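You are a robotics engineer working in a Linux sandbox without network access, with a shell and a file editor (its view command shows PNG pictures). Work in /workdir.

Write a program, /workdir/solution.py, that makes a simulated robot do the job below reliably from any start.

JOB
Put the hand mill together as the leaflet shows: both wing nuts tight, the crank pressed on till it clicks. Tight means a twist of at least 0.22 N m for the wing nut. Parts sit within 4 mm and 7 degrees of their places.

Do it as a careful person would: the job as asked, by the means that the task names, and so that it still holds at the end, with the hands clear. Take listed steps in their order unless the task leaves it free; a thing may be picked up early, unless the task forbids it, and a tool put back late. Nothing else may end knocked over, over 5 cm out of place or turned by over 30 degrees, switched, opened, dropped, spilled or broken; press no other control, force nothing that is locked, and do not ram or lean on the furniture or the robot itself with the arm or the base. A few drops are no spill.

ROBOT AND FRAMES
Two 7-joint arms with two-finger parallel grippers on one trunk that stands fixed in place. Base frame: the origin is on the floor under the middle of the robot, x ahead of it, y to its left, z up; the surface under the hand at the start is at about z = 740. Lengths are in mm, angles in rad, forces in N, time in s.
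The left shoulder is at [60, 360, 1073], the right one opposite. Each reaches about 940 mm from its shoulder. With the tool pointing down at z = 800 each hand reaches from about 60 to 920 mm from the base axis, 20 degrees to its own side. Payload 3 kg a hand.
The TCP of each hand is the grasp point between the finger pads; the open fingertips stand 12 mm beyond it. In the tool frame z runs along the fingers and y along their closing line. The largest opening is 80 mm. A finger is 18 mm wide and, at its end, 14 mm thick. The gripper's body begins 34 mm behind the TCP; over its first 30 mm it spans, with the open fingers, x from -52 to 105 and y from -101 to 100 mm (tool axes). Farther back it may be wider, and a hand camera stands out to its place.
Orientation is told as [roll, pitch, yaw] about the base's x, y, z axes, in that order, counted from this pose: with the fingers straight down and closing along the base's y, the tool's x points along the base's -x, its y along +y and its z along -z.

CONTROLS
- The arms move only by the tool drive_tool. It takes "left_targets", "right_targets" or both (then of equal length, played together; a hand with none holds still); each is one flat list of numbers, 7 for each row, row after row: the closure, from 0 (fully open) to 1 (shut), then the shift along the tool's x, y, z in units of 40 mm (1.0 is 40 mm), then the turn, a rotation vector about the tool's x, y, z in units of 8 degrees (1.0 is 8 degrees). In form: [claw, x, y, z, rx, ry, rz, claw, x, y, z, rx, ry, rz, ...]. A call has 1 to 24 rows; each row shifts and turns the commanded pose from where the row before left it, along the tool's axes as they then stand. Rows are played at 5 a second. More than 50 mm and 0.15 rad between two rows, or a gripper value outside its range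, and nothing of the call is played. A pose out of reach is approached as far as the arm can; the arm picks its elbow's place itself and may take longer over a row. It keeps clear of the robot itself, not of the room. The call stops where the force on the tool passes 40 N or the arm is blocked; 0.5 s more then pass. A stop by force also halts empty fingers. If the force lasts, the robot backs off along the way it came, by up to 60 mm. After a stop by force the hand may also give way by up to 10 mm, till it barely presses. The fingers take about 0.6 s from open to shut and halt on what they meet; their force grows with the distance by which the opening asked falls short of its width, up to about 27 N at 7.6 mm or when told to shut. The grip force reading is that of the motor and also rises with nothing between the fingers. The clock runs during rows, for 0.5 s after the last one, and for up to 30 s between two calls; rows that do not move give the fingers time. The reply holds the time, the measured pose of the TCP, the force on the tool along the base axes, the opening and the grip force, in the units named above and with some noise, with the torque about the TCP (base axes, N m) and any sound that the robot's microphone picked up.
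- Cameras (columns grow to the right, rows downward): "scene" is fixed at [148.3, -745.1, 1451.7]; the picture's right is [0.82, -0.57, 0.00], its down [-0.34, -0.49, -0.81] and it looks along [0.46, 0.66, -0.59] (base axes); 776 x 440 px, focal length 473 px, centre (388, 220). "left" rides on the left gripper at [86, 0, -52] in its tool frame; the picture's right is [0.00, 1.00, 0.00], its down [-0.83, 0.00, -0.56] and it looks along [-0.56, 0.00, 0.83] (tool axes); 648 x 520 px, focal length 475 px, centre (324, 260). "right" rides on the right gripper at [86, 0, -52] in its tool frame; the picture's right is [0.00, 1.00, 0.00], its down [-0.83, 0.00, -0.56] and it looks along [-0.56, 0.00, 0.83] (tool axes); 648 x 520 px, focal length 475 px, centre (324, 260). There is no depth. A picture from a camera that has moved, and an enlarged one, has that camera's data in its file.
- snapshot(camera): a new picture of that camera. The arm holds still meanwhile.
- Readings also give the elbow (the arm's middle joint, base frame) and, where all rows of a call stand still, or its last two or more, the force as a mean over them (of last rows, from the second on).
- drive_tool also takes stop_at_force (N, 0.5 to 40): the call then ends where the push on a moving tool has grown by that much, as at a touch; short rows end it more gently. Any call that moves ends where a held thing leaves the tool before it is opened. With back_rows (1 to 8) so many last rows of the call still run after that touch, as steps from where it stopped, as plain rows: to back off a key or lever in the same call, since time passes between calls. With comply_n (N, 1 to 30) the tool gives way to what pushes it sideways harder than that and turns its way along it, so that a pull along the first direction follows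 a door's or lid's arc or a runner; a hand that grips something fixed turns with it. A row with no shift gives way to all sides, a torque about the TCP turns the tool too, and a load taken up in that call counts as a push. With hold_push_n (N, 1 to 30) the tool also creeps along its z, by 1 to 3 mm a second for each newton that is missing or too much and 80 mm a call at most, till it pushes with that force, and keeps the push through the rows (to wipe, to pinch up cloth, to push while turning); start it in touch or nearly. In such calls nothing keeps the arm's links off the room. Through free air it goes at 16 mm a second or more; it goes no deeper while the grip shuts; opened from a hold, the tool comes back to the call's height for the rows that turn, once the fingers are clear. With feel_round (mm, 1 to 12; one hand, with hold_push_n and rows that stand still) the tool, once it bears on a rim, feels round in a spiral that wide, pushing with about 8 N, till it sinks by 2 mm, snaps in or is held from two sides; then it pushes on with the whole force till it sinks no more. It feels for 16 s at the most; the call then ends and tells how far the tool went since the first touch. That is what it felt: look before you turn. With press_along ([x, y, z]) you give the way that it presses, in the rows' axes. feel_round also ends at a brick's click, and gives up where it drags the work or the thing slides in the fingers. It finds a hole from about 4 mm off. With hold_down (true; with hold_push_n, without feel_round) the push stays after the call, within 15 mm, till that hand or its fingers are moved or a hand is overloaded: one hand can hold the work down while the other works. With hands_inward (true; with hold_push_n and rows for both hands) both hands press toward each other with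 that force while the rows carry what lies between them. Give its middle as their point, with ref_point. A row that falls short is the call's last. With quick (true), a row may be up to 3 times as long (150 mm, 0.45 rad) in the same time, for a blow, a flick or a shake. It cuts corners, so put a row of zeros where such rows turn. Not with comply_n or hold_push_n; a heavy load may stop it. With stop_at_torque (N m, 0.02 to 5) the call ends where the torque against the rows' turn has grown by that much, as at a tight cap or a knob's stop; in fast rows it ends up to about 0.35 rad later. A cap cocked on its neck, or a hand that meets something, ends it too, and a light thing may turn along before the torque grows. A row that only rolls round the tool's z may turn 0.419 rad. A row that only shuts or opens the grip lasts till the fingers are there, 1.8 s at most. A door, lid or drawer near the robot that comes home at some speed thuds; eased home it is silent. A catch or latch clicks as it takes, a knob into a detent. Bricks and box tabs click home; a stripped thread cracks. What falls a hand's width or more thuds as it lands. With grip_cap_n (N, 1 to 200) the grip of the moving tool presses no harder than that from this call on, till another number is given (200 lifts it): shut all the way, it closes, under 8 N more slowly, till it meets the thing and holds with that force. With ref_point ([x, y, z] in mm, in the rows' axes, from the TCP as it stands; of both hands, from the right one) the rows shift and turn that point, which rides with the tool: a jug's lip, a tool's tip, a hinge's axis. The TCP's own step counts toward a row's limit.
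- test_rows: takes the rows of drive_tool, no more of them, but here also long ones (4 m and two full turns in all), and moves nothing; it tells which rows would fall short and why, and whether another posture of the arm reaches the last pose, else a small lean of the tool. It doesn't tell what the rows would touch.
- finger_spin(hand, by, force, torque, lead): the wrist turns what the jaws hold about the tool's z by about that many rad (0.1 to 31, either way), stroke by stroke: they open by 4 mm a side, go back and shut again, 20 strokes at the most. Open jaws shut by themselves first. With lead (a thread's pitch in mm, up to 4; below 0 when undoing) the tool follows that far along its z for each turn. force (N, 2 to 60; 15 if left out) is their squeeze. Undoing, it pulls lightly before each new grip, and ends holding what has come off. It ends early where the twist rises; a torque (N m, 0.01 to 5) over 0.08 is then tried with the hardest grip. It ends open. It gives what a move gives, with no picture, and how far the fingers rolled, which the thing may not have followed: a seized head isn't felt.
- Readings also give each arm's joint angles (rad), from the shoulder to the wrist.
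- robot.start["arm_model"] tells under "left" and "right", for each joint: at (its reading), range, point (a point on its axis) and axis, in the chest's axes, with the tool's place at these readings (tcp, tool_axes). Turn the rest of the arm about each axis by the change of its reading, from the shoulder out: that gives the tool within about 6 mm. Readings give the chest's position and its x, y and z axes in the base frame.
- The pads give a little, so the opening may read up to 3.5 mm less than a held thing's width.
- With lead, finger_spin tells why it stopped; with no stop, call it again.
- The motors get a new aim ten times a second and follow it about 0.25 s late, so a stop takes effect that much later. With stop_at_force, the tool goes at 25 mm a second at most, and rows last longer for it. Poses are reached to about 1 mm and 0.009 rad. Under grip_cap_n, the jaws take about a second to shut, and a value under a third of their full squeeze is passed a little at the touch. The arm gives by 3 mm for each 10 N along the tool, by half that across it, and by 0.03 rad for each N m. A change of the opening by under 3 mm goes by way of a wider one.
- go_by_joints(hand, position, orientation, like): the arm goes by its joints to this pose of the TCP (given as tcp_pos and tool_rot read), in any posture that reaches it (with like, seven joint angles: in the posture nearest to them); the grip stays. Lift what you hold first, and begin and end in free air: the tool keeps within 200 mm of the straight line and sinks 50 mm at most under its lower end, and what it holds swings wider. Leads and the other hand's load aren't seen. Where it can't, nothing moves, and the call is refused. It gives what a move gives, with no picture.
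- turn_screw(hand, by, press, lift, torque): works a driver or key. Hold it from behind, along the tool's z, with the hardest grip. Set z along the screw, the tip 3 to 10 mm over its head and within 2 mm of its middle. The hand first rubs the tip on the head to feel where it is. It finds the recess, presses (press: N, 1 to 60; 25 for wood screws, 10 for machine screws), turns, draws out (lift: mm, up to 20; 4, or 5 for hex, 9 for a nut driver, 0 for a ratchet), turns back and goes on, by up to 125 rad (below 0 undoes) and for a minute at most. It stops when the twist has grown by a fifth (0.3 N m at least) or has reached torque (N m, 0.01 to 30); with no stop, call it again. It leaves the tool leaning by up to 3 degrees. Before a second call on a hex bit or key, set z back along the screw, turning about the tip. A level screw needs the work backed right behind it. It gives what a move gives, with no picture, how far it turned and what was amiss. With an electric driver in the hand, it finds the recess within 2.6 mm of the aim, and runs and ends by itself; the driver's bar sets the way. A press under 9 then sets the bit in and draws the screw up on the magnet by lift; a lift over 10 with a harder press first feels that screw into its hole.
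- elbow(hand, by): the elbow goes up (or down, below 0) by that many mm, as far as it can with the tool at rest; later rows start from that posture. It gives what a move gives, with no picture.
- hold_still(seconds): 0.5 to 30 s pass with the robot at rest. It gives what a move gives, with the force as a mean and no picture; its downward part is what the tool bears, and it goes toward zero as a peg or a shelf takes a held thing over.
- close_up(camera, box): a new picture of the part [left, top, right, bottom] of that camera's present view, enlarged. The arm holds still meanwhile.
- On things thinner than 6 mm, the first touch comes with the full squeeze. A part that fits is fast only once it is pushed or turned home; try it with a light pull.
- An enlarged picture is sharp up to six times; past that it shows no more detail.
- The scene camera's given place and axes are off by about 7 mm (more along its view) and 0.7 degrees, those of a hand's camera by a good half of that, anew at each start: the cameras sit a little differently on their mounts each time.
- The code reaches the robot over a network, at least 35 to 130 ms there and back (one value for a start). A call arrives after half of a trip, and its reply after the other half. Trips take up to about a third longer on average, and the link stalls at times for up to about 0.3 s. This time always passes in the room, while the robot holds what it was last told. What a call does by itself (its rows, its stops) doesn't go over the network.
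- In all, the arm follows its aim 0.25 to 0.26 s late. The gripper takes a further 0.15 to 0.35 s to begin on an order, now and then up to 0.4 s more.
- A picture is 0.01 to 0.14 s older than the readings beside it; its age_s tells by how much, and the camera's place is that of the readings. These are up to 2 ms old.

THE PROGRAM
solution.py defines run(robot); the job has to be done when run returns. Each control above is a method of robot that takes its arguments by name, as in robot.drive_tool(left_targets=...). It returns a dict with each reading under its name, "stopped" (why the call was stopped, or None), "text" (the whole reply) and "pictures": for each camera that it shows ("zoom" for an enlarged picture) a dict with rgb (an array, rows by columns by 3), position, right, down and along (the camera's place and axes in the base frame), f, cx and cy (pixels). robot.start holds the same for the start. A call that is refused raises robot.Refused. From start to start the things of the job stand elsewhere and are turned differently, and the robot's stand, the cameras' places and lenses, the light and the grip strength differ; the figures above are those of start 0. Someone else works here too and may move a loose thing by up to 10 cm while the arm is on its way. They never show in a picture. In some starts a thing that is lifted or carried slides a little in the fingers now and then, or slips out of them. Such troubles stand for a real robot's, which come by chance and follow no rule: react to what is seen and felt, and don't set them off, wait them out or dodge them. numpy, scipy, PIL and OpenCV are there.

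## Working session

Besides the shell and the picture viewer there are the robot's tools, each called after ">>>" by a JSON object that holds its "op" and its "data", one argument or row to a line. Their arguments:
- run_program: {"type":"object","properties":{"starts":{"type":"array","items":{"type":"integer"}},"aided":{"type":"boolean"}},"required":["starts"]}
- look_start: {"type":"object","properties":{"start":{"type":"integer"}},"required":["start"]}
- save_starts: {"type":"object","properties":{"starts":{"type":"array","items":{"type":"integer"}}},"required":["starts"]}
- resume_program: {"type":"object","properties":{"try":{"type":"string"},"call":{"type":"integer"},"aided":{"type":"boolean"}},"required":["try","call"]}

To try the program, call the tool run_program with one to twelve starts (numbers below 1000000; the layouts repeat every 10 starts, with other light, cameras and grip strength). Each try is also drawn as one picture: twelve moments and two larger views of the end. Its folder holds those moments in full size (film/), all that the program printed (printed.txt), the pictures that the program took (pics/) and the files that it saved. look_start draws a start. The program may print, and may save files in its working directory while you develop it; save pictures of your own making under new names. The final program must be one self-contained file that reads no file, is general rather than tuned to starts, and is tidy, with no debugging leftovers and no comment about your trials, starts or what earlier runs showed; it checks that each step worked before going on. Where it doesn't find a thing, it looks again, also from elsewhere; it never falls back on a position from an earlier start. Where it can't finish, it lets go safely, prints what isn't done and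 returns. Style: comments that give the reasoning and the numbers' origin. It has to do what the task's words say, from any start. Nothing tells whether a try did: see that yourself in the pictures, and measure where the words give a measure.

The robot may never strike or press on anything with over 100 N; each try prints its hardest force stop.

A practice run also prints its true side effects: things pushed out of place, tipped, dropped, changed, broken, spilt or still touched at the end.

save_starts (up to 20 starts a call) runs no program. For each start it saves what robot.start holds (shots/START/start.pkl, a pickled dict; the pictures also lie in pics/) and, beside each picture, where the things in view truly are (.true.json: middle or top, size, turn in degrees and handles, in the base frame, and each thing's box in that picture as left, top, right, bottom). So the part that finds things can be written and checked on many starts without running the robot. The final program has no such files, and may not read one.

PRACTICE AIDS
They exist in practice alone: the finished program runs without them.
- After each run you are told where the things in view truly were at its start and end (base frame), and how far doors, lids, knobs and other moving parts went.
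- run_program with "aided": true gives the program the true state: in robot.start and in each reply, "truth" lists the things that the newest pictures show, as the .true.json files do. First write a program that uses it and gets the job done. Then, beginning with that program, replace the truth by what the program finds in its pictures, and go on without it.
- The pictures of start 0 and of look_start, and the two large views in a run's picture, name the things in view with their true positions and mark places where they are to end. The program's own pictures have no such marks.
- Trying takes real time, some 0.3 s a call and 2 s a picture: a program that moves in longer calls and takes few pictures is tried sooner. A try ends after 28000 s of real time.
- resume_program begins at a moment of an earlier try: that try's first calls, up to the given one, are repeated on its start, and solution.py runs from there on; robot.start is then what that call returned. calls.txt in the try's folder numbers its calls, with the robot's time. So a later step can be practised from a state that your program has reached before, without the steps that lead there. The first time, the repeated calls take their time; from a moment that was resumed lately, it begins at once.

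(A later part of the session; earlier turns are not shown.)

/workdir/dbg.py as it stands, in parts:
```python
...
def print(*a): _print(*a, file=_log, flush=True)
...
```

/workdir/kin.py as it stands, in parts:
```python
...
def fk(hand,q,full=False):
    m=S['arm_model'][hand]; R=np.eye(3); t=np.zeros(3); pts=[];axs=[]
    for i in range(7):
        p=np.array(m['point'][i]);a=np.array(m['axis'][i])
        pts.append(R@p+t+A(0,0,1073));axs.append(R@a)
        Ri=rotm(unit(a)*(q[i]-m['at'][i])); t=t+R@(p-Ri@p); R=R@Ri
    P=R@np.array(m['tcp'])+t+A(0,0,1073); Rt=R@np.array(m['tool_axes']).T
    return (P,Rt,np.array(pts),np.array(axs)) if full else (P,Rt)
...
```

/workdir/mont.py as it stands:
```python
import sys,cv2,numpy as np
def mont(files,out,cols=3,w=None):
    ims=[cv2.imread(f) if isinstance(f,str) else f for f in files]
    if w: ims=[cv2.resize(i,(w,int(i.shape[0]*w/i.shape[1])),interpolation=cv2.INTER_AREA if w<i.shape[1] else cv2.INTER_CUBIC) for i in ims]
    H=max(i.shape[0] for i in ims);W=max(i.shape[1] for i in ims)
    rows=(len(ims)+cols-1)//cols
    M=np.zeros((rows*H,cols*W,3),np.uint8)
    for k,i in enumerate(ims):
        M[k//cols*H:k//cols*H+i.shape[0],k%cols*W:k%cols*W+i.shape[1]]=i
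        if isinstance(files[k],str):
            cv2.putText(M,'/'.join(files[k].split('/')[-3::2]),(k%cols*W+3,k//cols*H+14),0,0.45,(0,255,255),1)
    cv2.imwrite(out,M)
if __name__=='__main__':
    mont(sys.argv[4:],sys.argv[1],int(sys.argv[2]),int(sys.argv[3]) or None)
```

```bash
cd /workdir; for s in 71 72; do echo "=== $s"; grep -v "reach:" runs/037_start$s/log.txt | awk '/DONE bridge/{f=1} f||/pick|put down|Trying|STOP/' | cut -c1-190 | head -120; done
```

```text
=== 71
[  94 #80] pick wing nut True 35.3 5
[ 110 #92] put down
[ 135 #113] pick crank True 8.8 3
[ 146 #122] put down
[ 163 #136] pick auger True 36.0 1
[ 220 #182] pick eared plate True 6.8 0
[ 269 #222] pick hubbed plate True 6.9 0
[ 321 #269] pick bridge True 19.1 0
[ 357 #309] == DONE bridge real 488
[ 365 #314] saw wing nut [610.9  79.6 750.6] s1.65  err[-0.1  0.6 -0.4] tilt0 38
[ 379 #326] pick wing nut True 14.3 0
[ 379 #326] #### in hub grip after 22 s
dev: the left arm has no clear way
[ 393 #333]  held wing nut e0.88  slide [-1.1  1.8  1.6] [ 25.9  -3.5 -23.2] rel [  21.8  162.  -101.3] [1588.6 -247.2 -276.5]  err[-0.7 -1.5  1.4] tilt0 [39]
[ 400 #337]    touch left left [-0.  -1.5 -5.6] F [-0.3 -0.7  0.3] w 14.3
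[ 403 #339] put down
[ 413 #343] saw wing nut [778.8 205.6 750.3] s1.64  err[-1.2  0.6 -0.7] tilt0 40
[ 428 #358] pick wing nut True 14.4 0
[ 428 #358] #### in hub grip after 40 s
dev: the left arm has no clear way
[ 449 #367]  held wing nut e0.88  slide [-1.  -0.5  0.6] [31.1 10.1 -8.2] rel [  70.7  289.2 -105.1] [1398.   901.6  880.4]  err[-0.9 -0.7 -0.2] tilt1 [41]
[ 455 #371]    touch left left [-0.3 -0.5 -4.2] F [0.3 0.2 0.1] w 14.4
[ 458 #373] put down
[ 468 #377] saw wing nut [611.2  82.1 750.5] s1.65  err[ 0.2  0.1 -0.5] tilt0 42
[ 480 #387] pick wing nut True 14.2 0
[ 480 #387] #### in hub grip after 41 s
     [ 484 #390] STOP None ['heard: thud'] [-0.3 -1.   0.1] [590.9 -40.1 881.3] 26.6
[ 487 #391] LET SLIP [591.2 -44.1 881.7]
[ 487 #391] LOST wing nut [591.2 -44.1 881.7] [([780.0, 207.0, 751.0], 0, -25.0), ([591.0, -70.0, 751.0], 0, 94.0)]
[ 502 #398] saw wing nut [778.6 207.  750.3] s1.69  err[-1.4 -0.  -0.7] tilt0 43
[ 518 #413] pick wing nut True 14.4 0
[ 518 #413] #### in hub grip after 28 s
     [ 530 #418] STOP None ['heard: thud'] [-0.5  1.  -0.5] [710.2 -41.  879.5] 26.4
[ 532 #419] LET SLIP [710.9 -44.3 880. ]
[ 532 #419] LOST wing nut [710.9 -44.3 880. ] [([714.0, -73.0, 751.0], 0, -85.0), ([591.0, -70.0, 751.0], 0, 94.0)]
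[ 551 #431] examine wing nut True s1.72 e0.76  [591.2 -69.9 750.3] tilt 2  err[ 0.2  0.1 -0.7] tilt0 [44, 45, 46]
[ 551 #431] pick wing nut False 80.1 
[ 564 #438] saw wing nut [591.2 -71.4 750.2] s1.52  err[ 0.2 -1.4 -0.8] tilt0 47
[ 577 #450] pick wing nut True 14.3 5
[ 581 #453]  held wing nut e0.87  slide [ 0.6 -1.7 -2.3] [  1.3   3.4 -25.1] rel [  22.   125.3 -104.8] [1486.1 -527.2 -554.7]  err[ 0.6 -0.7 -0.2] tilt1 [48]
[ 586 #457]    touch left left [ 0.1 -0.4 -4. ] F [-0.7  0.3 -0.5] w 14.3
[ 589 #459] put down
Trying again: had to be moved first.
[ 596 #463] saw wing nut [608.6  41.  750.5] s1.68  err[ 0.6  0.  -0.5] tilt0 49
[ 610 #476] pick wing nut True 14.4 0
[ 610 #476] #### in hub grip after 75 s
dev: the left arm has no clear way
[ 619 #483]  held wing nut e0.89  slide [-0.5  1.9  2.2] [ 43.9  -5.7 -20.6] rel [  17.6  363.4 -103.3] [1554.3 -557.  -571.1]  err[-1.3 -1.3  1.5] tilt0 [50]
[ 624 #487]    touch left left [ 1.6 -0.1 -5.2] F [-0.1  0.4  0.2] w 14.3
[ 627 #489] put down
[ 641 #499] examine wing nut True s1.74 e0.75  [714.7 -73.4 750.6] tilt 2  err[ 0.7 -0.4 -0.4] tilt0 [51, 52, 53]
[ 641 #499] pick wing nut False 80.0 
[ 652 #505] saw wing nut [714.3 -74.1 750.5] s1.55  err[ 0.3 -1.1 -0.5] tilt0 54
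[ 668 #520] pick wing nut True 13.3 5
[ 672 #523]  held wing nut e0.86  slide [ 0.8 -1.  -1. ] [ -6.9  77.4 -11.2] rel [ -19.4  125.4 -104.6] [1496.9 -487.7 -498. ]  err[1.1 0.4 0.1] tilt1 [55]
[ 678 #528]    touch left left [ 0.3  0.7 -4.6] F [0.  0.2 0.2] w 13.3
[ 681 #530] put down
Trying again: had to be moved first.
[ 691 #534] saw wing nut [688.8  39.8 750.6] s1.68  err[-0.2 -0.2 -0.4] tilt0 56
[ 706 #548] pick wing nut True 14.1 0
[ 706 #548] #### in hub grip after 90 s
dev: the left arm has no clear way
[ 716 #555]  held wing nut e0.84 e0.87  slide [-0.5  0.6 -1. ] [ 47.6 -12.1  -5.5] rel [  19.8  366.3 -102.1] [1543.6 -569.4 -547.8]  err[-0.3  0.9 -0.3] tilt0 [57]
[ 721 #558]    touch left left [ 0.2  0.1 -3.5] F [ 0.4  0.  -0.2] w 14.1
[ 724 #560] put down
[ 727 #563] saw wing nut [609.8 281.  750.7] s1.62  err[-0.2  0.  -0.3] tilt0 58
[ 740 #574] pick wing nut True 14.3 0
[ 740 #574] #### in hub grip after 28 s
[ 741 #577]  held wing nut e0.83 e0.88  slide [-0.5  0.4 -1. ] [ 44.8  -2.7 -11.7] rel [  20.   365.7 -105.7] [1539.2 -552.  -548.3]  err[0.  0.2 0.1] tilt0 [59]
[ 749 #584]    touch left left [-0.2  0.2 -3.8] F [ 0.2 -0.4 -1. ] w 14.3
[ 752 #586] put down
[ 755 #589] saw wing nut [730.  279.5 750.7] s1.61  err[-0.   0.5 -0.3] tilt0 60
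[ 767 #599] pick wing nut True 14.1 0
[ 767 #599] #### in hub grip after 14 s
[ 768 #602]  held wing nut e0.89  slide [-0.2  1.5  1.4] [32.5  6.5 -4.2] rel [  19.8  365.2 -102.7] [1539.  -538.2 -523.4]  err[-1.2 -1.2  1.2] tilt0 [61]
[ 773 #605]    touch left left [-0.9 -0.  -5.4] F [ 0.7  0.3 -0.3] w 14.1
[ 776 #607] put down
Not done: wing nut, wing nut, crank, hopper
=== 72
[  91 #77] pick wing nut True 35.2 5
[ 101 #84] put down
[ 120 #99] pick auger True 36.0 1
[ 180 #156] pick eared plate True 7.0 0
[ 233 #202] pick hubbed plate True 7.0 0
[ 283 #243] pick bridge True 19.0 2
[ 311 #272] == DONE bridge real 425
[ 315 #276] saw wing nut [593.5 108.2 750.3] s1.69  err[ 0.5 -0.8 -0.7] tilt0 34
[ 329 #288] pick wing nut True 14.0 0
[ 329 #288] #### in hub grip after 18 s
dev: the left arm has no clear way
[ 342 #295]  held wing nut e0.79  slide [-1.   1.4  0.4] [ 46.9 -10.9  36. ] rel [   6.2   91.8 -101.4] [ 225.5 2217.  2086.1]  err[1.8 0.6 0.1] tilt0 [35]
[ 346 #297]    touch left left [-0.2 -0.7 -5.5] F [-0.2  0.3 -0.3] w 14.1
[ 349 #299] put down
[ 353 #302] saw wing nut [729.7 221.3 750.4] s1.70  err[-0.3 -0.7 -0.6] tilt0 36
[ 364 #309] pick wing nut True 14.6 0
[ 364 #309] #### in hub grip after 26 s
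     [ 364 #311] STOP stopped in row 9 (left hand): the held thing left the tool; the commanded pose is now the measured one [] [ 0.5  0.  -0.6] [722.2 162.6 810.7] 0.1
[ 366 #311] LOST wing nut [722.2 160.8 808. ] [([736.0, 162.0, 746.0], 115, 12.0), ([592.0, 108.0, 751.0], 0, -90.0)]
dev: the wing nut slipped out of the fingers
[ 372 #315] saw wing nut [593.1 107.5 750.3] s1.71  err[ 1.1 -0.5 -0.7] tilt0 37
[ 385 #326] pick wing nut True 14.0 0
[ 385 #326] #### in hub grip after 20 s
dev: the left arm has no clear way
[ 394 #333]  held wing nut e0.87  slide [-1.   0.8  0.3] [ 19.8  -1.2 -20.7] rel [   4.1   91.  -103. ] [ -15.8 2237.3 2185.6]  err[ 0.1  0.4 -0.5] tilt0 [38]
[ 399 #336]    touch left left [-0.2  0.3 -5. ] F [-0.5  0.3 -0.3] w 14.0
[ 402 #338] put down
[ 417 #348] examine wing nut True s1.61 e0.62  [736.5 161.8 745.6] tilt 118  err[ 0.5 -0.2 -0.4] tilt115 [39, 40, 41]
[ 417 #348] pick wing nut False 79.8 
[ 426 #354] saw wing nut [736.3 162.6 745.7] s1.73  err[ 0.3  0.6 -0.3] tilt115 42
[ 435 #363]    touch left left [-0.2  0.5 -2.2] F [ 0.6 -0.1 -0.4] w 48.6
[ 440 #366] pick wing nut True 35.0 5
[ 449 #369]  held wing nut e0.85  slide [ 0.7 -0.4 -0.2] [-13.2  16.1  11.9] rel [ 17.2 174.6 -93.4] [-2016.4  -686.6  2090.3]  err[0.5 0.7 0.1] tilt115 [43]
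[ 456 #376]    touch left left [-0.2 -0.8 -4.1] F [ 0.  -0.8  0.6] w 35.0
[ 459 #378] put down
Trying again: had to be moved first.
[ 459 #378] pick wing nut False 49.4 
[ 461 #383] saw wing nut [730.8 180.7 746.4] s1.74  err[0.8 0.7 0.4] tilt115 44
[ 472 #395]    touch left left [-0.5  0.  -2.3] F [0.1 0.5 0.5] w 49.2
[ 477 #398] pick wing nut True 35.2 5
[ 486 #401]  held wing nut e0.84  slide [ 0.  -0.6 -0.3] [-3.1 17.8 -2. ] rel [ 17.7 176.3 -93.6] [-2015.1  -673.3  2084.1]  err[-0.1  0.4 -0.1] tilt115 [45]
[ 490 #403]    touch left left [-0.8 -0.2 -4.6] F [ 0.1 -0.1  0.7] w 35.2
[ 493 #405] put down
Trying again: had to be moved first.
[ 497 #409] pick wing nut False 49.2 
[ 502 #414] saw wing nut [730.2 179.9 746.4] s1.74  err[0.2 0.9 0.4] tilt115 46
     [ 512 #425] STOP stopped in row 1 (left hand): the force on the tool passed its limit at 40 N (the readings are from after the stop); the commanded pose is now the measured one [] [ 0. 
[ 517 #427] pick wing nut True 35.0 5
[ 526 #430]  held wing nut e0.85  slide [ 0.1 -0.6 -0.5] [  7.1  -0.7 -10.9] rel [ 18.2 174.6 -94.4] [-1988.5  -675.3  2102.2]  err[0.4 0.7 0.1] tilt115 [47]
[ 533 #437]    touch left left [-0.3  0.1 -4.6] F [-0.1 -0.2  0.4] w 35.0
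[ 536 #439] put down
Trying again: had to be moved first.
[ 536 #439] pick wing nut False 48.2 
[ 538 #444] saw wing nut [731.1 179.9 746.3] s1.75  err[0.1 0.9 0.3] tilt115 48
[ 546 #452]    touch left left [-0.3  0.2 -2.3] F [-0.8 -0.2  0.7] w 48.2
[ 552 #455] pick wing nut True 34.9 5
[ 560 #458]  held wing nut e0.85  slide [ 1.  -0.1 -0.3] [-8.  53.2 51.1] rel [ 19.1 174.6 -95.1] [-2084.9  -639.8  2078.2]  err[ 0.5  0.5 -0.1] tilt112 [49]
[ 568 #465]    touch left left [-1.2 -0.3 -5.9] F [-1.   0.4 -0.4] w 34.9
[ 572 #467] put down
Trying again: had to be moved first.
[ 576 #471] pick wing nut False 48.2 
[ 581 #476] saw wing nut [730.8 180.3 746.4] s1.75  err[0.8 0.3 0.4] tilt115 50
[ 589 #484]    touch left left [-0.1  0.2 -2.2] F [-0.4 -1.1  0.1] w 48.2
[ 594 #487] pick wing nut True 35.0 5
[ 604 #490]  held wing nut e0.83  slide [ 0.2 -1.2 -0.4] [12.1 -1.4 -9.6] rel [ 18.1 174.4 -93.5] [-1993.8  -704.1  2117.2]  err[ 0.5  0.6 -0. ] tilt115 [51]
[ 611 #496]    touch left left [-0.1 -0.9 -4.7] F [-0.6  0.3 -0.2] w 35.0
[ 614 #498] put down
Trying again: had to be moved first.
[ 614 #498] pick wing nut False 47.9 
[ 616 #503] saw wing nut [730.3 180.8 746.4] s1.74  err[0.3 0.8 0.4] tilt115 52
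[ 625 #513]    touch left left [-0.4  0.1 -2.1] F [0.3 1.4 0.5] w 48.0
[ 631 #516] pick wing nut True 35.3 5
[ 640 #519]  held wing nut e0.84  slide [ 0.2 -0.3 -0.1] [-1.9 37.2 17.6] rel [ 17.7 174.3 -94.1] [-2052.7  -690.   2086.7]  err[0.2 0.4 0.6] tilt114 [53]
[ 644 #522]    touch left left [ 0.6  1.  -5.4] F [ 0.  -0.9 -0.2] w 35.3
[ 648 #524] put down
Trying again: had to be moved first.
[ 652 #528] pick wing nut False 48.2 
[ 657 #533] saw wing nut [729.  179.6 746.4] s1.72  err[0.  0.6 0.4] tilt115 54
[ 667 #544]    touch left left [ 0.1  0.1 -2.2] F [0.  1.3 0.6] w 48.2
[ 672 #547] pick wing nut True 35.5 5
[ 681 #550]  held wing nut e0.84  slide [ 0.1 -0.6 -0.8] [ 12.5 -12.4  -5.1] rel [ 17.8 175.6 -95. ] [-1980.9  -702.   2138.8]  err[0.2 0.8 0.5] tilt115 [55]
[ 688 #556]    touch left left [-0.6  0.  -4.5] F [ 0.2 -0.1  1.4] w 35.5
[ 691 #558] put down
Trying again: had to be moved first.
[ 691 #558] pick wing nut False 48.3 
[ 693 #563] saw wing nut [730.6 180.  746.4] s1.75  err[0.6 1.  0.4] tilt115 56
[ 704 #575]    touch left left [-0.2  0.3 -1.7] F [ 1.  -0.5 -0.2] w 48.2
[ 710 #578] pick wing nut True 35.1 5
[ 719 #581]  held wing nut e0.84  slide [ 0.2  0.  -0.4] [ 1.1 19.7  1.1] rel [ 18.7 174.5 -94. ] [-2014.2  -695.   2104.8]  err[0.1 0.6 0.5] tilt115 [57]
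[ 724 #585]    touch left left [ 0.8 -0.1 -4.7] F [-0.7  0.2 -0.3] w 35.1
[ 728 #587] put down
Trying again: had to be moved first.
[ 733 #591] pick wing nut False 48.3 
[ 738 #596] saw wing nut [729.4 180.5 746.4] s1.73  err[0.4 0.5 0.4] tilt115 58
[ 747 #605]    touch left left [-0.2 -0.  -2.4] F [-0.5  0.5  0.3] w 48.3
[ 752 #608] pick wing nut True 35.2 5
[ 761 #611]  held wing nut e0.85  slide [-0.3 -0.5 -0.3] [-0.2 11.   2.5] rel [ 18.5 174.6 -92.2] [-2018.8  -724.4  2112. ]  err[0.1 0.8 0.4] tilt115 [59]
[ 769 #618]    touch left left [ 0.6  0.4 -4.8] F [-1.  0.  0.] w 35.2
[ 772 #620] put down
Trying again: had to be moved first.
[ 772 #620] pick wing nut False 48.2 
[ 774 #625] saw wing nut [730.5 179.7 746.4] s1.74  err[0.5 0.7 0.4] tilt115 60
[ 786 #638]    touch left left [ 0.2  0.6 -2.3] F [-0.7 -0.1  0.6] w 48.3
[ 791 #641] pick wing nut True 35.3 5
[ 800 #644]  held wing nut e0.84  slide [ 0.1 -0.6 -0.5] [10.4  1.2 -7.2] rel [ 17.5 175.  -93. ] [-2000.8  -733.2  2124.7]  err[0.1 1.2 0.5] tilt115 [61]
[ 805 #646]    touch left left [ 0.3 -0.  -4.4] F [-0.4  0.6  0.6] w 35.3
[ 808 #648] put down
Trying again: had to be moved first.
[ 812 #652] pick wing nut False 48.3 
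[ 817 #657] saw wing nut [730.2 180.7 746.4] s1.75  err[0.2 0.7 0.4] tilt115 62
[ 829 #670]    touch left left [-0.4  0.2 -2.1] F [ 0.1 -1.2  0.2] w 48.3
[ 833 #673] pick wing nut True 35.2 5
[ 843 #676]  held wing nut e0.84  slide [ 0.1  0.1 -0.4] [12.5 -5.1 -3.5] rel [ 18.2 175.6 -94. ] [-1989.8  -744.4  2136.4]  err[-0.2  0.8  0.4] tilt115 [63]
[ 849 #680]    touch left left [ 0.5  0.5 -4.4] F [ 0.  -0.8  0.4] w 35.2
[ 852 #682] put down
[ 852 #682] #### UNRECOVERED had to be moved first
[ 856 #686] saw wing nut [594.1 107.4 750.1] s1.73  err[ 0.1 -0.6 -0.9] tilt0 64
[ 868 #697] pick wing nut True 14.2 0
[ 868 #697] #### in hub grip after 17 s
     [ 873 #700] STOP None ['heard: thud'] [ 0.7  0.1 -0.5] [643.9 146.6 890.7] 26.3
```

```bash
cd /workdir && grep -h "passed its limit" runs/037_*/log.txt; grep -E "^ *(42[0-8])[ .:]" runs/037_start72/calls.txt | cut -c1-260; for s in 79 76; do echo "=== $s"; grep -v "reach:" runs/037_start$s/log.txt | awk '/DONE bridge/{f=1} f||/Trying|STOP/' | grep -v -E "touch|pick wing nut False|put down|had to be" | cut -c1-170 | sed -E 's/rel \[.*\]  err/err/' | head -150; done
```

```text
     [ 512 #425] STOP stopped in row 1 (left hand): the force on the tool passed its limit at 40 N (the readings are from after the stop); the commanded pose is now the measured one [] [ 0.  -0.2  0.9] [730.6 175.7 752.2] 47.3
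     [1088 #798] STOP stopped in row 1 (left hand): the force on the tool passed its limit at 40 N (the readings are from after the stop); the commanded pose is now the measured one [] [-0.6 -0.5  0.4] [660.8  86.9 752.3] 42.0
420 508.9 s drive_tool
421 509.6 s drive_tool
422 510.4 s drive_tool
423 511.3 s drive_tool
424 512.4 s drive_tool
425 513.4 s drive_tool
426 515.0 s drive_tool
427 516.6 s drive_tool
428 524.5 s test_rows
=== 79
[ 338 #280] == DONE bridge real 450
[ 345 #284] saw wing nut [729.9 397.  751.3] s1.58  err[-0.1 -0.   0.3] tilt0 32
[ 357 #293] pick wing nut True 14.1 0
[ 357 #293] #### in hub grip after 19 s
dev: the left arm has no clear way
[ 367 #300]  held wing nut e0.87  slide [0.  0.1 0.3] [ 23.1 115.5  10.4] err[-0.3  0.2  1.1] tilt1 [33]
[ 378 #308] saw wing nut [820.  315.1 750.6] s1.68  err[ 0.   0.1 -0.4] tilt0 34
[ 389 #316] pick wing nut True 14.4 0
[ 389 #316] #### in hub grip after 25 s
     [ 389 #318] STOP stopped in row 9 (left hand): the held thing left the tool; the commanded pose is now the measured one [] [ 0.1  0.6 -0.6] [781.  260.2 812.3] 0.0
[ 391 #318] LOST wing nut [781.4 258.5 809.4] [([730.0, 396.0, 751.0], 0, 20.0), ([831.0, 281.0, 747.0], 90, -135.0)]
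dev: the wing nut slipped out of the fingers
[ 396 #322] saw wing nut [729.8 396.3 751.1] s1.56  err[-0.2  0.3  0.1] tilt0 35
[ 410 #334] pick wing nut True 14.6 0
[ 410 #334] #### in hub grip after 19 s
dev: the left arm has no clear way
[ 418 #341]  held wing nut e0.88  slide [ 0.6 -0.3  0.8] [-3.5  5.5 -1. ] err[-0.1  0.3  0.1] tilt1 [36]
[ 442 #356] examine wing nut True s1.71 e0.70  [831.2 281.1 747.1] tilt 91  err[0.2 0.1 0.1] tilt90 [37, 38, 39]
[ 450 #362] saw wing nut [830.7 281.5 747.1] s1.70  err[-0.3  0.5  0.1] tilt90 40
     [ 454 #368] STOP None ['the left forearm leant on something, up to 22 N'] [-0.4  0.9 -1.2] [832.  282.5 760.7] 34.0
     [ 456 #369] STOP stopped in row 1 (left hand): the arm was blocked (forearm on something outside); the commanded pose is now the measured one ['the left forearm lean
     [ 457 #370] STOP None ['the left forearm leant on something, up to 10 N'] [ 0.2  0.1 -0.2] [832.5 283.3 759.9] 34.0
     [ 458 #371] STOP None ['the left forearm leant on something, up to 7 N'] [ 0.  -0.2  0.2] [823.2 273.5 807.1] 34.0
Trying again: the fingers did not get hold of the wing nut.
[ 469 #377] saw wing nut [830.8 280.3 747.4] s1.78  err[-0.2 -0.7  0.4] tilt90 41
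[ 490 #392] pick wing nut True 19.2 5
[ 500 #395]  held wing nut e0.86  slide [4.  1.6 0.5] [-64.1  46.   17.1] err[-1.1 -1.2 -0.9] tilt92 [42]
[ 522 #412] saw wing nut [811.5 241.2 747.7] s1.76  err[ 0.5 -0.8  0.7] tilt90 43
[ 543 #426] pick wing nut True 17.8 5
[ 552 #429]  held wing nut e0.86  slide [0.6 2.1 0.6] [-15.4  42.9  26.2] err[-0.6 -1.   0.6] tilt90 [44]
[ 564 #441] saw wing nut [811.9 239.5 747.7] s1.73  err[-0.1 -0.5  0.7] tilt90 45
[ 583 #454] pick wing nut True 17.9 5
[ 592 #457]  held wing nut e0.86  slide [1.1 2.1 0.8] [-16.6  11.7  18.6] err[-0.2 -0.7 -0.5] tilt90 [46]
[ 613 #473] saw wing nut [810.9 242.4 747.8] s1.60  err[-1.1  0.4  0.8] tilt90 47
[ 634 #488] pick wing nut True 18.0 5
[ 644 #491]  held wing nut e0.82  slide [ 0.4  1.8 -0.7] [  24.8 -146.5   -6.7] err[-0.2  0.1 -0. ] tilt90 [48]
[ 657 #504] saw wing nut [812.1 239.6 747.9] s1.61  err[-0.9 -0.4  0.9] tilt90 49
[ 674 #514] pick wing nut True 17.5 5
[ 684 #517]  held wing nut e0.82  slide [0.4 1.6 0.5] [ 35.6 -72.5 -75.1] err[-1.5 -0.7  0.1] tilt90 [50]
[ 706 #535] saw wing nut [816.3 234.8 747.6] s1.38  err[ 1.3 -2.2  1.6] tilt115 51
[ 726 #549] pick wing nut True 17.4 5
[ 735 #552]  held wing nut e0.73 e0.72  slide [ 0.3 -3.9  3. ] [ 21.3 228.1 -59.8] err[-8.5  0.4  1.7] tilt112 [52]
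[ 749 #566] saw wing nut [815.4 237.3 747.7] s1.32  err[ 0.4 -1.7  1.7] tilt115 53
[ 751 #569] saw wing nut [816.7 236.9 747.5] s1.41  err[ 1.7 -2.1  1.5] tilt115 54
[ 768 #580] pick wing nut True 17.9 5
[ 778 #583]  held wing nut e0.76 e0.82  slide [1.2 5.1 1.8] [ -72.2  377.7 -131.5] err[ 0.1 -2.7 -1.2] tilt113 [55]
[ 799 #598] saw wing nut [817.1 237.2 747.5] s1.36  err[ 2.1 -1.8  1.5] tilt115 56
[ 810 #605] pick wing nut True 17.9 5
[ 820 #608]  held wing nut e0.72 e0.74  slide [-0.3 -2.8 -0.4] [ 12.6 463.3 -28.8] err[-5.5  1.9  1.5] tilt115 [57]
[ 833 #621] saw wing nut [816.3 237.2 747.5] s1.33  err[ 1.3 -1.8  1.5] tilt115 58
[ 835 #624] saw wing nut [816.7 237.2 747.3] s1.37  err[ 1.7 -1.8  1.3] tilt115 59
[ 853 #636] pick wing nut True 17.3 5
[ 863 #639]  held wing nut e0.74 e0.83  slide [2.3 5.  2. ] [-60.4 386.8 -84.9] err[-1.  -3.2 -1.1] tilt112 [60]
[ 885 #656] saw wing nut [810.9 233.6 747.7] s1.25  err[-4.1 -5.4  1.7] tilt115 61
[ 900 #667] pick wing nut True 14.0 5
[ 909 #670]  held wing nut e0.77 e0.79  slide [-5.3 -5.  -2. ] [  59.  -201.8 -110.7] err[-10.3   1.6   4.3] tilt111 [6
[ 926 #683] saw wing nut [731.1 397.5 750.9] s1.57  err[ 0.1 -0.5 -0.1] tilt0 63
[ 940 #695] pick wing nut True 14.3 0
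[ 940 #695] #### in hub grip after 19 s
     [ 946 #698] STOP None ['heard: thud'] [-0.2 -0.4  0.8] [728.7 313.9 843.7] 26.1
[ 948 #699] LET SLIP [727.2 316.4 841.4]
[ 948 #699] LOST wing nut [727.2 316.4 841.4] [([684.0, 368.0, 747.0], 90, 107.0), ([820.0, 243.0, 746.0], 115, -159.0)]
[ 966 #711] examine wing nut True s1.74 e0.72  [684.  367.8 747.2] tilt 89  err[ 0.  -0.2  0.2] tilt90 [64, 65, 66]
[ 979 #718] saw wing nut [684.2 367.3 747.1] s1.37  err[ 0.2 -0.7  0.1] tilt90 67
[ 997 #734] pick wing nut True 34.4 5
     [ 997 #736] STOP stopped in row 10 (left hand): the held thing left the tool; the commanded pose is now the measured one [] [ 0.  -0.9 -0.4] [696.7 364.4 793.9] 0.0
[1000 #736] LOST wing nut [691.9 365.3 785.7] [([690.0, 381.0, 747.0], 90, 152.0), ([820.0, 243.0, 746.0], 115, -159.0)]
Trying again: the wing nut slipped out of the fingers.
[1017 #746] examine wing nut True s1.70 e0.72  [690.3 380.7 746.7] tilt 89  err[ 0.3 -0.3 -0.3] tilt90 [68, 69, 70]
[1028 #752] saw wing nut [690.2 380.5 746.8] s1.41  err[ 0.2 -0.5 -0.2] tilt90 71
[1044 #766] pick wing nut True 34.2 5
[1048 #769]  held wing nut e0.88  slide [ 0.6 -2.1  0.1] [ -4.2 -31.4   3.6] err[ 1. -1. -2.] tilt15 [72]
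     [1049 #771] STOP stopped in row 6 (left hand): the held thing left the tool; the commanded pose is now the measured one [] [ 0.  -0.1 -0.7] [695.3 396.7 775.1] 0.0
[1051 #771] LOST wing nut [691.2 400.1 767.1] [([679.0, 428.0, 747.0], 90, 109.0), ([820.0, 243.0, 746.0], 115, -159.0)]
Trying again: the wing nut slipped out of the fingers.
[1068 #785] examine wing nut True s1.72 e0.71  [679.6 428.7 746.4] tilt 90  err[ 0.6  0.7 -0.6] tilt90 [73, 74, 75]
[1075 #791] saw wing nut [679.4 429.1 746.6] s1.65  err[ 0.4  1.1 -0.4] tilt90 76
[1087 #800] pick wing nut True 34.1 5
[1091 #803]  held wing nut e0.84  slide [ 2.2 -1.6 -0.5] [23.6 63.  87.4] err[ 0.6 -0.2 -1.6] tilt16 [77]
     [1094 #807] STOP stopped in row 1 (left hand): the held thing left the tool; the commanded pose is now the measured one [] [-0.2  0.7 -0.5] [656.8 438.5 787.5] 0.0
[1095 #807] LOST wing nut [651.5 439.3 779.4] [([676.0, 425.0, 746.0], 115, 48.0), ([820.0, 243.0, 746.0], 115, -159.0)]
Trying again: the wing nut slipped out of the fingers.
[1109 #817] examine wing nut True s1.72 e0.69  [676.  425.4 746.3] tilt 116  err[0.  0.4 0.3] tilt115 [78, 79, 80]
[1116 #823] saw wing nut [676.  425.5 746.3] s1.78  err[-0.   0.5  0.3] tilt115 81
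[1130 #834] pick wing nut True 35.1 5
[1138 #837]  held wing nut e0.84  slide [ 0.3  0.9 -0.4] [ -3.3  -2.  -95.2] err[ 0.4 -0.6 -0.4] tilt115 [82]
[1155 #853] saw wing nut [689.5 439.4 747.1] s1.75  err[-0.5  1.4  1.1] tilt115 83
[1171 #867] pick wing nut True 35.3 5
[1180 #870]  held wing nut e0.83  slide [-1.3  1.5 -0.1] [  -4.7  -11.1 -126.9] err[ 0.6  0.3 -1.2] tilt115 [84]
[1194 #884] saw wing nut [691.6 440.6 747.1] s1.77  err[-0.4  0.6  1.1] tilt115 85
[1207 #894] pick wing nut True 35.4 5
[1216 #897]  held wing nut e0.83  slide [-0.6  1.3 -0.4] [  13.5   -9.6 -114.5] err[-0.3  0.2 -1. ] tilt115 [86]
[1235 #915] saw wing nut [690.4 440.7 747.2] s1.76  err[-0.6  0.7  1.2] tilt115 87
[1250 #927] pick wing nut True 35.3 5
[1258 #930]  held wing nut e0.84  slide [-1.3  1.1 -0. ] [  -5.     4.3 -126.4] err[-0.1 -0.3 -0.7] tilt115 [88]
[1271 #943] saw wing nut [691.  439.3 747.2] s1.77  err[-0.   0.3  1.2] tilt115 89
[1288 #958] pick wing nut True 35.4 5
[1297 #961]  held wing nut e0.83  slide [-1.1  1.   0.3] [ -14.5   -4.9 -135.4] err[ 0.3  0.5 -0.7] tilt115 [90]
[1316 #979] saw wing nut [691.8 439.3 747.2] s1.77  err[-0.2  0.3  1.2] tilt115 91
[1333 #993] pick wing nut True 25.8 5
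     [1333 #995] STOP stopped in row 1 (left hand): the held thing left the tool; the commanded pose is now the measured one [] [ 0.6 -0.2 -0.2] [695.1 436.  773.4] 0.0
[1341 #995] LOST wing nut [692.5 439.  768.3] [([693.0, 437.0, 746.0], 115, 46.0), ([820.0, 243.0, 746.0], 115, -159.0)]
Trying again: the wing nut slipped out of the fingers.
[1355 #1005] examine wing nut True s1.74 e0.72  [693.4 437.6 746.1] tilt 117  err[0.4 0.6 0.1] tilt115 [92, 93, 94]
[1364 #1011] saw wing nut [693.5 437.4 746.2] s1.77  err[0.5 0.4 0.2] tilt115 95
[1378 #1022] pick wing nut True 35.3 5
[1387 #1025]  held wing nut e0.83  slide [0.  0.2 0. ] [   7.9   15.5 -113. ] err[ 0.4 -0.1 -1.1] tilt114 [96]
[1405 #1041] saw wing nut [690.8 440.  747.2] s1.77  err[-0.2  1.   1.2] tilt115 97
[1419 #1052] pick wing nut True 35.1 5
[1428 #1055]  held wing nut e0.83  slide [-1.3  1.4  0.2] [   0.9   12.3 -127.8] err[-0.   0.1 -1. ] tilt115 [98]
Not done: wing nut, wing nut, crank, hopper
=== 76
[ 290 #246] == DONE bridge real 395
[ 295 #250] saw wing nut [715.7 264.5 750.5] s1.72  err[ 0.7 -0.5 -0.5] tilt0 30
[ 311 #265] pick wing nut True 14.2 0
[ 311 #265] #### in hub grip after 21 s
dev: the left arm has no clear way
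[ 322 #272]  held wing nut e0.87  slide [ 0.5  0.2 -0.3] [-16.9  -2.6  -0.2] err[-0.1 -0.5 -0.1] tilt0 [31]
[ 338 #282] saw wing nut [814.4 117.  750.5] s1.72  err[ 0.4  0.  -0.5] tilt0 32
[ 351 #293] pick wing nut True 14.3 0
[ 351 #293] #### in hub grip after 33 s
     [ 363 #298] STOP None ['heard: thud'] [-0.8  0.5 -0.6] [760.1  10.2 880.2] 26.2
[ 365 #299] LET SLIP [759.3   6.2 880.5]
[ 365 #299] LOST wing nut [759.3   6.2 880.5] [([761.0, -18.0, 751.0], 0, 91.0), ([715.0, 265.0, 751.0], 0, -33.0)]
[ 375 #305] saw wing nut [715.6 264.9 750.3] s1.73  err[ 0.6 -0.1 -0.7] tilt0 33
[ 391 #319] pick wing nut True 14.0 0
[ 391 #319] #### in hub grip after 23 s
dev: the left arm has no clear way
[ 399 #326]  held wing nut e0.88  slide [-0.1  1.1  0.5] [ -8.7  -7.  -10.3] err[ 0.4  0.1 -0.5] tilt0 [34]
[ 424 #343] examine wing nut True s1.67 e0.73  [760.8 -17.4 751.1] tilt 2  err[-0.2  0.6  0.1] tilt0 [35, 36, 37]
[ 435 #350] saw wing nut [760.8 -17.4 750.9] s1.53  err[-0.2  0.6 -0.1] tilt0 38
[ 449 #361] pick wing nut True 14.2 5
[ 453 #364]  held wing nut e0.86  slide [-0.2 -0.9  2.4] [ 45.7 -31.    8.8] err[ 0.1 -1.8 -0.7] tilt1 [39]
[ 472 #377] saw wing nut [780.2  93.2 750.7] s1.71  err[ 1.2  0.2 -0.3] tilt0 40
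[ 483 #386] pick wing nut True 14.2 0
[ 483 #386] #### in hub grip after 88 s
     [ 487 #389] STOP None ['heard: thud'] [-0.7  0.3  0.4] [760.2   9.8 879.9] 26.0
[ 489 #390] LET SLIP [760.7   6.4 880.1]
[ 489 #390] LOST wing nut [760.7   6.4 880.1] [([760.0, -19.0, 751.0], 0, 89.0), ([715.0, 264.0, 751.0], 0, -32.0)]
[ 499 #396] saw wing nut [715.8 263.6 750.2] s1.73  err[ 0.8 -0.4 -0.8] tilt0 41
[ 511 #405] pick wing nut True 14.3 0
[ 511 #405] #### in hub grip after 19 s
     [ 518 #409] STOP None ['heard: thud'] [ 0.5 -0.8  0.3] [641.   11.1 882.1] 26.1
[ 520 #410] LET SLIP [641.5   7.5 881.7]
[ 520 #410] LOST wing nut [641.5   7.5 881.7] [([760.0, -19.0, 751.0], 0, 89.0), ([625.0, -30.0, 747.0], 90, 150.0)]
[ 540 #422] examine wing nut True s1.70 e0.76  [760.7 -18.4 750.6] tilt 2  err[ 0.7  0.6 -0.4] tilt0 [42, 43, 44]
[ 554 #429] saw wing nut [760.4 -19.3 750.5] s1.54  err[ 0.4 -0.3 -0.5] tilt0 45
[ 566 #438] pick wing nut True 14.3 5
[ 569 #441]  held wing nut e0.86  slide [ 0.6 -1.3 -1.6] [ 16.2  12.  -11.1] err[0.5 1.1 0.1] tilt0 [46]
[ 586 #451] saw wing nut [779.3  89.2 750.6] s1.75  err[ 1.3  0.2 -0.4] tilt0 47
[ 600 #463] pick wing nut True 14.3 0
[ 600 #463] #### in hub grip after 76 s
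     [ 608 #467] STOP None ['heard: thud'] [ 0.  -0.3 -0.5] [701.8 219.1 889.7] 26.2
[ 610 #468] LET SLIP [702.6 222.6 888.3]
[ 610 #468] LOST wing nut [702.6 222.6 888.3] [([712.0, 344.0, 751.0], 0, -90.0), ([625.0, -30.0, 747.0], 90, 150.0)]
[ 630 #480] examine wing nut True s1.68 e0.68  [624.6 -29.8 747.2] tilt 90  err[-0.4  0.2  0.2] tilt90 [48, 49, 50]
[ 639 #486] saw wing nut [624.9 -29.8 747. ] s1.72  err[-0.1  0.2  0. ] tilt90 51
[ 656 #500] pick wing nut True 20.2 5
[ 666 #503]  held wing nut e0.83 e0.83  slide [-2.   5.4  3.8] [-107.1  418.8  -19. ] err[6.3 3.4 8.8] tilt63 [52]
[ 680 #517] no wing nut s1.03 53
[ 680 #517] LOST wing nut [661.2  90.4 747.1] [([712.0, 344.0, 751.0], 0, -90.0), ([648.0, 87.0, 747.0], 90, -151.0)]
[ 695 #527] examine wing nut True s1.72 e0.76  [712.7 343.9 751.2] tilt 1  err[ 0.7 -0.1  0.2] tilt0 [54, 55, 56]
[ 704 #531] saw wing nut [712.2 344.5 751.1] s1.70  err[0.2 0.5 0.1] tilt0 57
[ 718 #542] pick wing nut True 14.1 0
[ 721 #545]  held wing nut e0.86  slide [ 0.6 -1.3 -0.4] [-36.6   9.3  13.5] err[0.3 0.4 0.1] tilt0 [58]
[ 742 #560] saw wing nut [700.4 327.9 750.6] s1.68  err[ 0.4 -1.1 -0.4] tilt0 59
[ 756 #572] pick wing nut True 14.1 0
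[ 756 #572] #### in hub grip after 143 s
[ 758 #575]  held wing nut e0.88  slide [0.5 0.3 0.1] [-25.8   7.1   3.6] err[0.8 0.2 0.1] tilt0 [60]
[ 779 #590] examine wing nut True s1.72 e0.69  [648.3  87.2 747.3] tilt 89  err[0.3 0.2 0.3] tilt90 [61, 62, 63]
[ 787 #596] saw wing nut [648.1  86.7 747.3] s1.74  err[ 0.1 -0.3  0.3] tilt90 64
[ 805 #608] pick wing nut True 17.4 5
[ 814 #611]  held wing nut e0.86  slide [ 0.4  2.2 -0.2] [ 28.8 -54.3   9.2] err[ 0.1 -0.3  0.4] tilt90 [65]
[ 826 #623] saw wing nut [659.4  89.5 747.3] s1.74  err[ 0.4 -0.5  0.3] tilt90 66
[ 845 #636] pick wing nut True 17.3 5
[ 855 #639]  held wing nut e0.86  slide [ 0.5  2.5 -0.1] [ 34.7 -63.5  21.9] err[-0.2 -0.6 -0.2] tilt90 [67]
[ 873 #654] saw wing nut [660.   90.9 747.3] s1.73  err[-0.  -0.1  0.3] tilt90 68
[ 891 #666] pick wing nut True 17.5 5
[ 900 #669]  held wing nut e0.86  slide [-0.3  2.5  0.3] [ 24.9 -61.8  26.8] err[ 0.1 -0.5  1. ] tilt90 [69]
[ 923 #684] saw wing nut [660.5  92.1 747.4] s1.69  err[0.5 1.1 0.4] tilt90 70
[ 939 #694] pick wing nut True 16.8 5
[ 949 #697]  held wing nut e0.87  slide [0.4 1.7 1.4] [ -28.8 -163.9  -27. ] err[-0.2  0.5 -0.5] tilt91 [71]
[ 970 #711] saw wing nut [661.5  91.3 747.2] s1.70  err[0.5 1.3 0.2] tilt90 72
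[ 982 #720] pick wing nut True 17.2 5
[ 992 #723]  held wing nut e0.87  slide [0.1 2.  0.8] [ -33.4 -153.1  -32.9] err[-0.4  0.7 -0.3] tilt91 [73]
[1006 #737] no wing nut s0.90 74
[1006 #737] LOST wing nut [659.   90.8 747.2] [([699.0, 331.0, 751.0], 0, -136.0), ([663.0, 89.0, 746.0], 115, -147.0)]
[1022 #747] examine wing nut True s1.74 e0.71  [662.9  89.6 746.4] tilt 116  err[-0.1  0.6  0.4] tilt115 [75, 76, 77]
[1030 #751] saw wing nut [662.5  89.4 746.4] s1.76  err[-0.5  0.4  0.4] tilt115 78
[1045 #763] pick wing nut True 35.4 5
[1054 #766]  held wing nut e0.88  slide [ 0.5 -1.  -0.1] [6.2 5.5 4.9] err[-0.7 -0.1  0.4] tilt115 [79]
[1076 #784] saw wing nut [659.2  90.2 746.4] s1.77  err[-0.8  0.2  0.4] tilt115 80
     [1088 #798] STOP stopped in row 1 (left hand): the force on the tool passed its limit at 40 N (the readings are from after the stop); the commanded pose is now the m
[1093 #800] pick wing nut True 35.3 5
[1102 #803]  held wing nut e0.86  slide [-1.1  0.1 -0.2] [ -2.7 -29.3 -83.5] err[-0.7  1.4 -0. ] tilt115 [81]
[1112 #813] saw wing nut [661.6  88.4 746.5] s1.75  err[-0.4  0.4  0.5] tilt115 82
[1124 #822] pick wing nut True 35.1 5
[1133 #825]  held wing nut e0.85  slide [-0.5  0.3  0.4] [-11.2  -1.4 -89.8] err[-1.   0.9 -0.4] tilt115 [83]
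[1155 #843] saw wing nut [660.3  89.3 746.4] s1.73  err[-0.7  0.3  0.4] tilt115 84
[1172 #856] pick wing nut True 34.9 5
[1180 #859]  held wing nut e0.87  slide [0.3 0.1 0.1] [ 8.4 -9.4  4.4] err[-0.8  0.2  0.6] tilt115 [85]
[1190 #869] saw wing nut [660.2  91.3 746.3] s1.75  err[0.2 0.3 0.3] tilt115 86
[1200 #875] pick wing nut True 34.9 5
[1209 #878]  held wing nut e0.87  slide [-0.1  0.1  0.2] [ 4.5 14.7  0.2] err[-0.4  0.6  0. ] tilt115 [87]
[1227 #892] saw wing nut [659.7  90.3 746.4] s1.76  err[-0.3  0.3  0.4] tilt115 88
[1239 #900] pick wing nut True 34.9 5
[1249 #903]  held wing nut e0.87  slide [-0.1  0.6  0.2] [  5.6 -14.2  -6.5] err[-0.8  0.9  0.5] tilt115 [89]
Not done: wing nut, wing nut, crank, hopper
```

View /workdir/runs/037_start79/film.png

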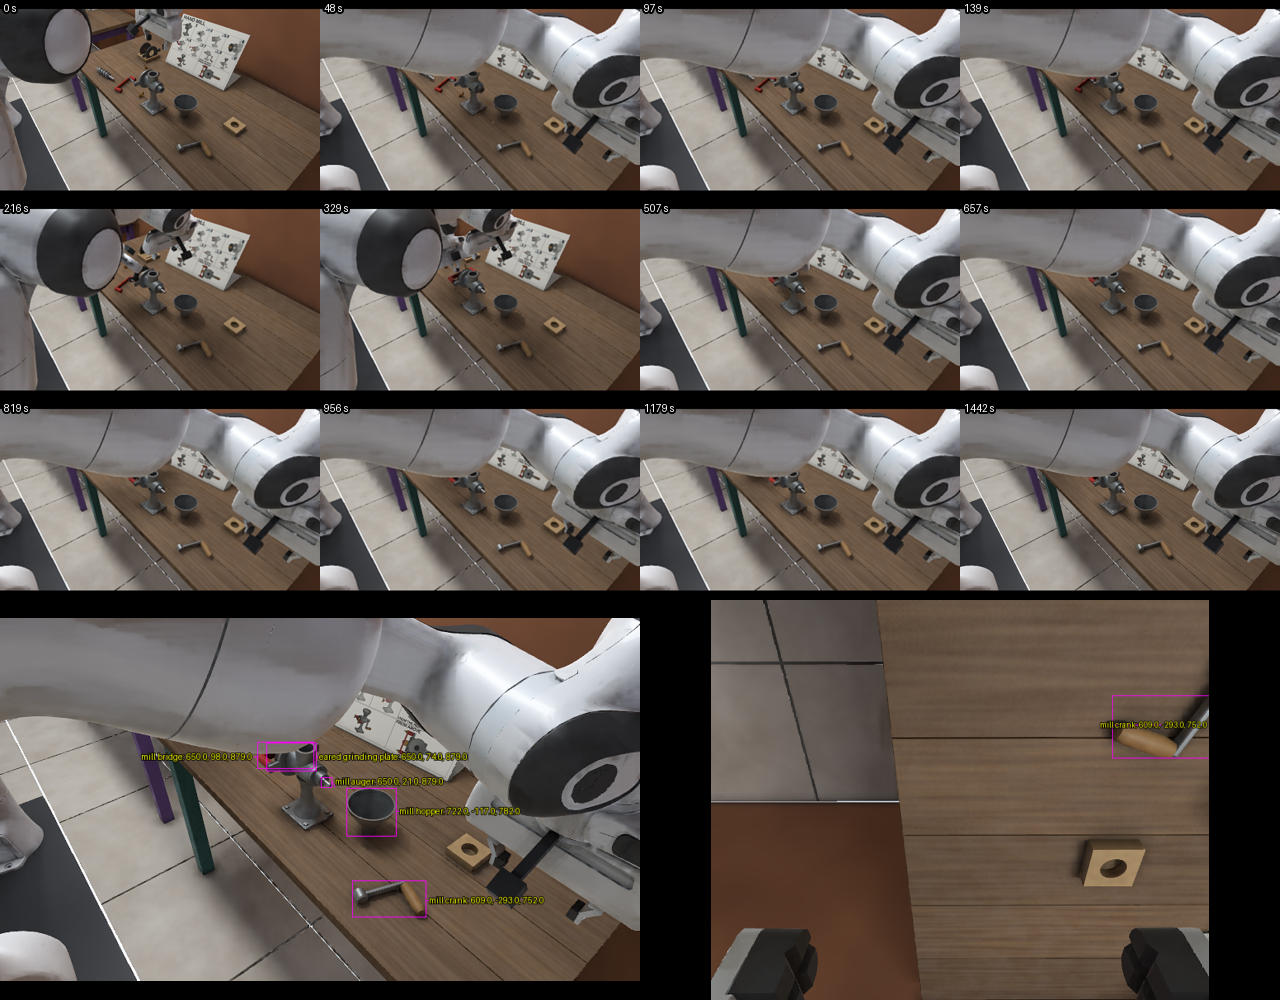

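```bash
cd /workdir && grep -n "forearm" runs/037_start79/log.txt | cut -c1-330; grep -l "leant" runs/*/log.txt; sed -n '/#362/,/#371/p' runs/037_start79/log.txt | cut -c1-200; cat xlib.py | head -40
```

```text
68:     [ 454 #368] STOP None ['the left forearm leant on something, up to 22 N'] [-0.4  0.9 -1.2] [832.  282.5 760.7] 34.0
69:     [ 456 #369] STOP stopped in row 1 (left hand): the arm was blocked (forearm on something outside); the commanded pose is now the measured one ['the left forearm leant on something, up to 33 N'] [-0.2  0.1 -0.4] [832.8 283.2 760.1] 34.0
71:     [ 457 #370] STOP None ['the left forearm leant on something, up to 10 N'] [ 0.2  0.1 -0.2] [832.5 283.3 759.9] 34.0
72:     [ 458 #371] STOP None ['the left forearm leant on something, up to 7 N'] [ 0.  -0.2  0.2] [823.2 273.5 807.1] 34.0
runs/037_start79/log.txt
[ 450 #362] saw wing nut [830.7 281.5 747.1] s1.70  err[-0.3  0.5  0.1] tilt90 40
     [ 454 #368] STOP None ['the left forearm leant on something, up to 22 N'] [-0.4  0.9 -1.2] [832.  282.5 760.7] 34.0
     [ 456 #369] STOP stopped in row 1 (left hand): the arm was blocked (forearm on something outside); the commanded pose is now the measured one ['the left forearm leant on something, up to 33 N'] [
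[ 457 #369]    touch left left [-1.7 -1.2 -3.1] F [-0.2  0.1 -0.4] w 34.0
     [ 457 #370] STOP None ['the left forearm leant on something, up to 10 N'] [ 0.2  0.1 -0.2] [832.5 283.3 759.9] 34.0
     [ 458 #371] STOP None ['the left forearm leant on something, up to 7 N'] [ 0.  -0.2  0.2] [823.2 273.5 807.1] 34.0
np.set_printoptions(precision=2,suppress=True,linewidth=170)
CAM_P=vec(86,0,-52); CAM_R=np.c_[vec(0,1,0),unit([-0.8276,0,-0.5614]),unit([-0.5614,0,0.8276])]
M=vec(650,-130,880)
def arms(robot):
    rd=dict(robot.start); return Arm(robot,'left',rd),Arm(robot,'right',rd)
def brief(a,tag,ref=0):
    snd=[l for l in a.readings['text'].split('\n') if not l.startswith(('stopped','left','right','chest','time_s','hardest','stops so'))]
    print(tag,a.readings['time_s'],a.place-ref,'F',a.reading('force'),'T',a.reading('torque'),'w',a.opening,'q',a.reading('joint angles'),str(a.stopped)[:80],snd)
def tr(robot,name,cam='scene'):
    r=robot.snapshot(camera=cam); print('   TRUTH',[(t['centre'],t['yaw'],t['tilt']) for t in r['truth'] if name in t['name']])
def zoom_at(arm,P,half):
    C=arm.tool@pose(CAM_P,CAM_R); q=apply(inverse(C),P); u,v=q[:2]/q[2]*474.9+vec(324,260); h=max(54,half*474.9/q[2]); k=h*520/648
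    u=np.clip(u,h,648-h); v=np.clip(v,k,520-k)
    return arm.robot.close_up(camera=arm.side,box=[int(u-h),int(v-k),int(u+h),int(v+k)])['pictures']['zoom']
def view_pose(P,R,d): return pose(np.asarray(P,float)-R@CAM_R[:,2]*d-R@CAM_P,R)
def cam_frame(along,down):
    z=unit(along); y=unit(np.asarray(down,float)-z*np.dot(down,z)); return np.c_[np.cross(y,z),y,z]@CAM_R.T
```

```bash
cd /workdir && cat > solution.py <<'E'
import cv2, numpy as np
def run(robot):
    for k,v in robot.start.items():
        if k.startswith('left'): print(k,v)
    for c in ('scene','right'):
        cv2.imwrite('my_%s.png'%c, np.asarray(robot.snapshot(camera=c)['pictures'][c]['rgb'])[:,:,::-1])
E
```

```text
(no output)
```

>>> {"op": "resume_program", "data": {
  "try": "037_start79",
  "call": 368
}}

```text
start 79: the program ran to its end; ended at 457 s after 2 calls; force stops 0; side effects: none; picture: runs/038_start79/film.png
truly, at the start (base frame, mm): mill auger middle [591.0, 399.0, 758.0], turned 4.0 degrees; eared grinding plate middle [910.0, 378.0, 787.0], turned 0.0 degrees; hubbed grinding plate middle [910.0, 453.0, 786.0], turned 121.0 degrees; mill bridge middle [633.0, 252.0, 750.0], turned 104.0 degrees; mill hopper middle [722.0, -117.0, 782.0], turned -27.0 degrees; wing nut middle [646.0, 119.0, 751.0], turned 12.0 degrees; wing nut middle [820.0, 315.0, 751.0], turned -98.0 degrees; mill crank middle [609.0, -293.0, 752.0], turned 160.0 degrees
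truly, at the end (base frame, mm): mill auger middle [650.0, 21.0, 879.0], turned 2.0 degrees; eared grinding plate middle [650.0, 74.0, 879.0], turned 84.0 degrees; hubbed grinding plate middle [650.0, 91.0, 878.0], turned 0.0 degrees; mill bridge middle [650.0, 98.0, 879.0], turned 90.0 degrees; mill hopper middle [722.0, -117.0, 782.0], turned -27.0 degrees; wing nut middle [731.0, 398.0, 751.0], turned 20.0 degrees; wing nut middle [831.0, 281.0, 747.0], turned -135.0 degrees; mill crank middle [609.0, -293.0, 752.0], turned 160.0 degrees; leaflet middle [1077.0, 102.0, 873.0], turned -83.0 degrees
left_tcp_pos [832.1, 282.4, 760.9]
left_tool_rot [-0.021, -0.269, 0.78]
left_force [0.2, 0.6, -2.8]
left_torque [0.04, 0.05, -0.03]
left_opening 34.0
left_grasp_force 0.0
left_joint angles [0.733, 1.391, -0.963, 1.192, 0.998, 0.853, 0.56]
left_elbow [342.4, 199.3, 1081.6]
left joints allow a turn about the tool's z of [4.887, -1.571]
```

```bash
cd /workdir && python3 mont.py m.jpg 2 900 runs/038_start79/my_scene.png runs/038_start79/my_right.png; ls runs/038_start79 runs/038_start79/film; python3 - <<'E'
exec(open('/workdir/kin.py').read().split("if __name__")[0])
np.set_printoptions(precision=2,suppress=True)
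P,R,pts,axs=fk('left',[0.733, 1.391, -0.963, 1.192, 0.998, 0.853, 0.56],True); print(P); print(np.c_[pts,axs])
E
```

```text
runs/038_start79:
calls.txt
film
film.png
my_right.png
my_scene.png
pics
printed.txt
solution.py

runs/038_start79/film:
00_0s.png
01_26s.png
02_48s.png
03_79s.png
04_103s.png
05_132s.png
06_165s.png
07_205s.png
08_253s.png
09_329s.png
10_410s.png
11_457s.png
[832.47 282.18 760.24]
[[  60.    360.   1073.      0.      0.     -1.  ]
 [  60.    360.   1073.      0.67    0.74    0.  ]
 [ 291.07  151.98 1129.49   -0.73    0.66   -0.18]
 [ 342.64  196.63 1083.16    0.27    0.52    0.81]
 [ 706.49  229.5   938.97   -0.85   -0.26    0.46]
 [ 706.49  229.5   938.97   -0.23    0.97    0.12]
 [ 812.08  265.03  856.62   -0.2    -0.17    0.96]]
```

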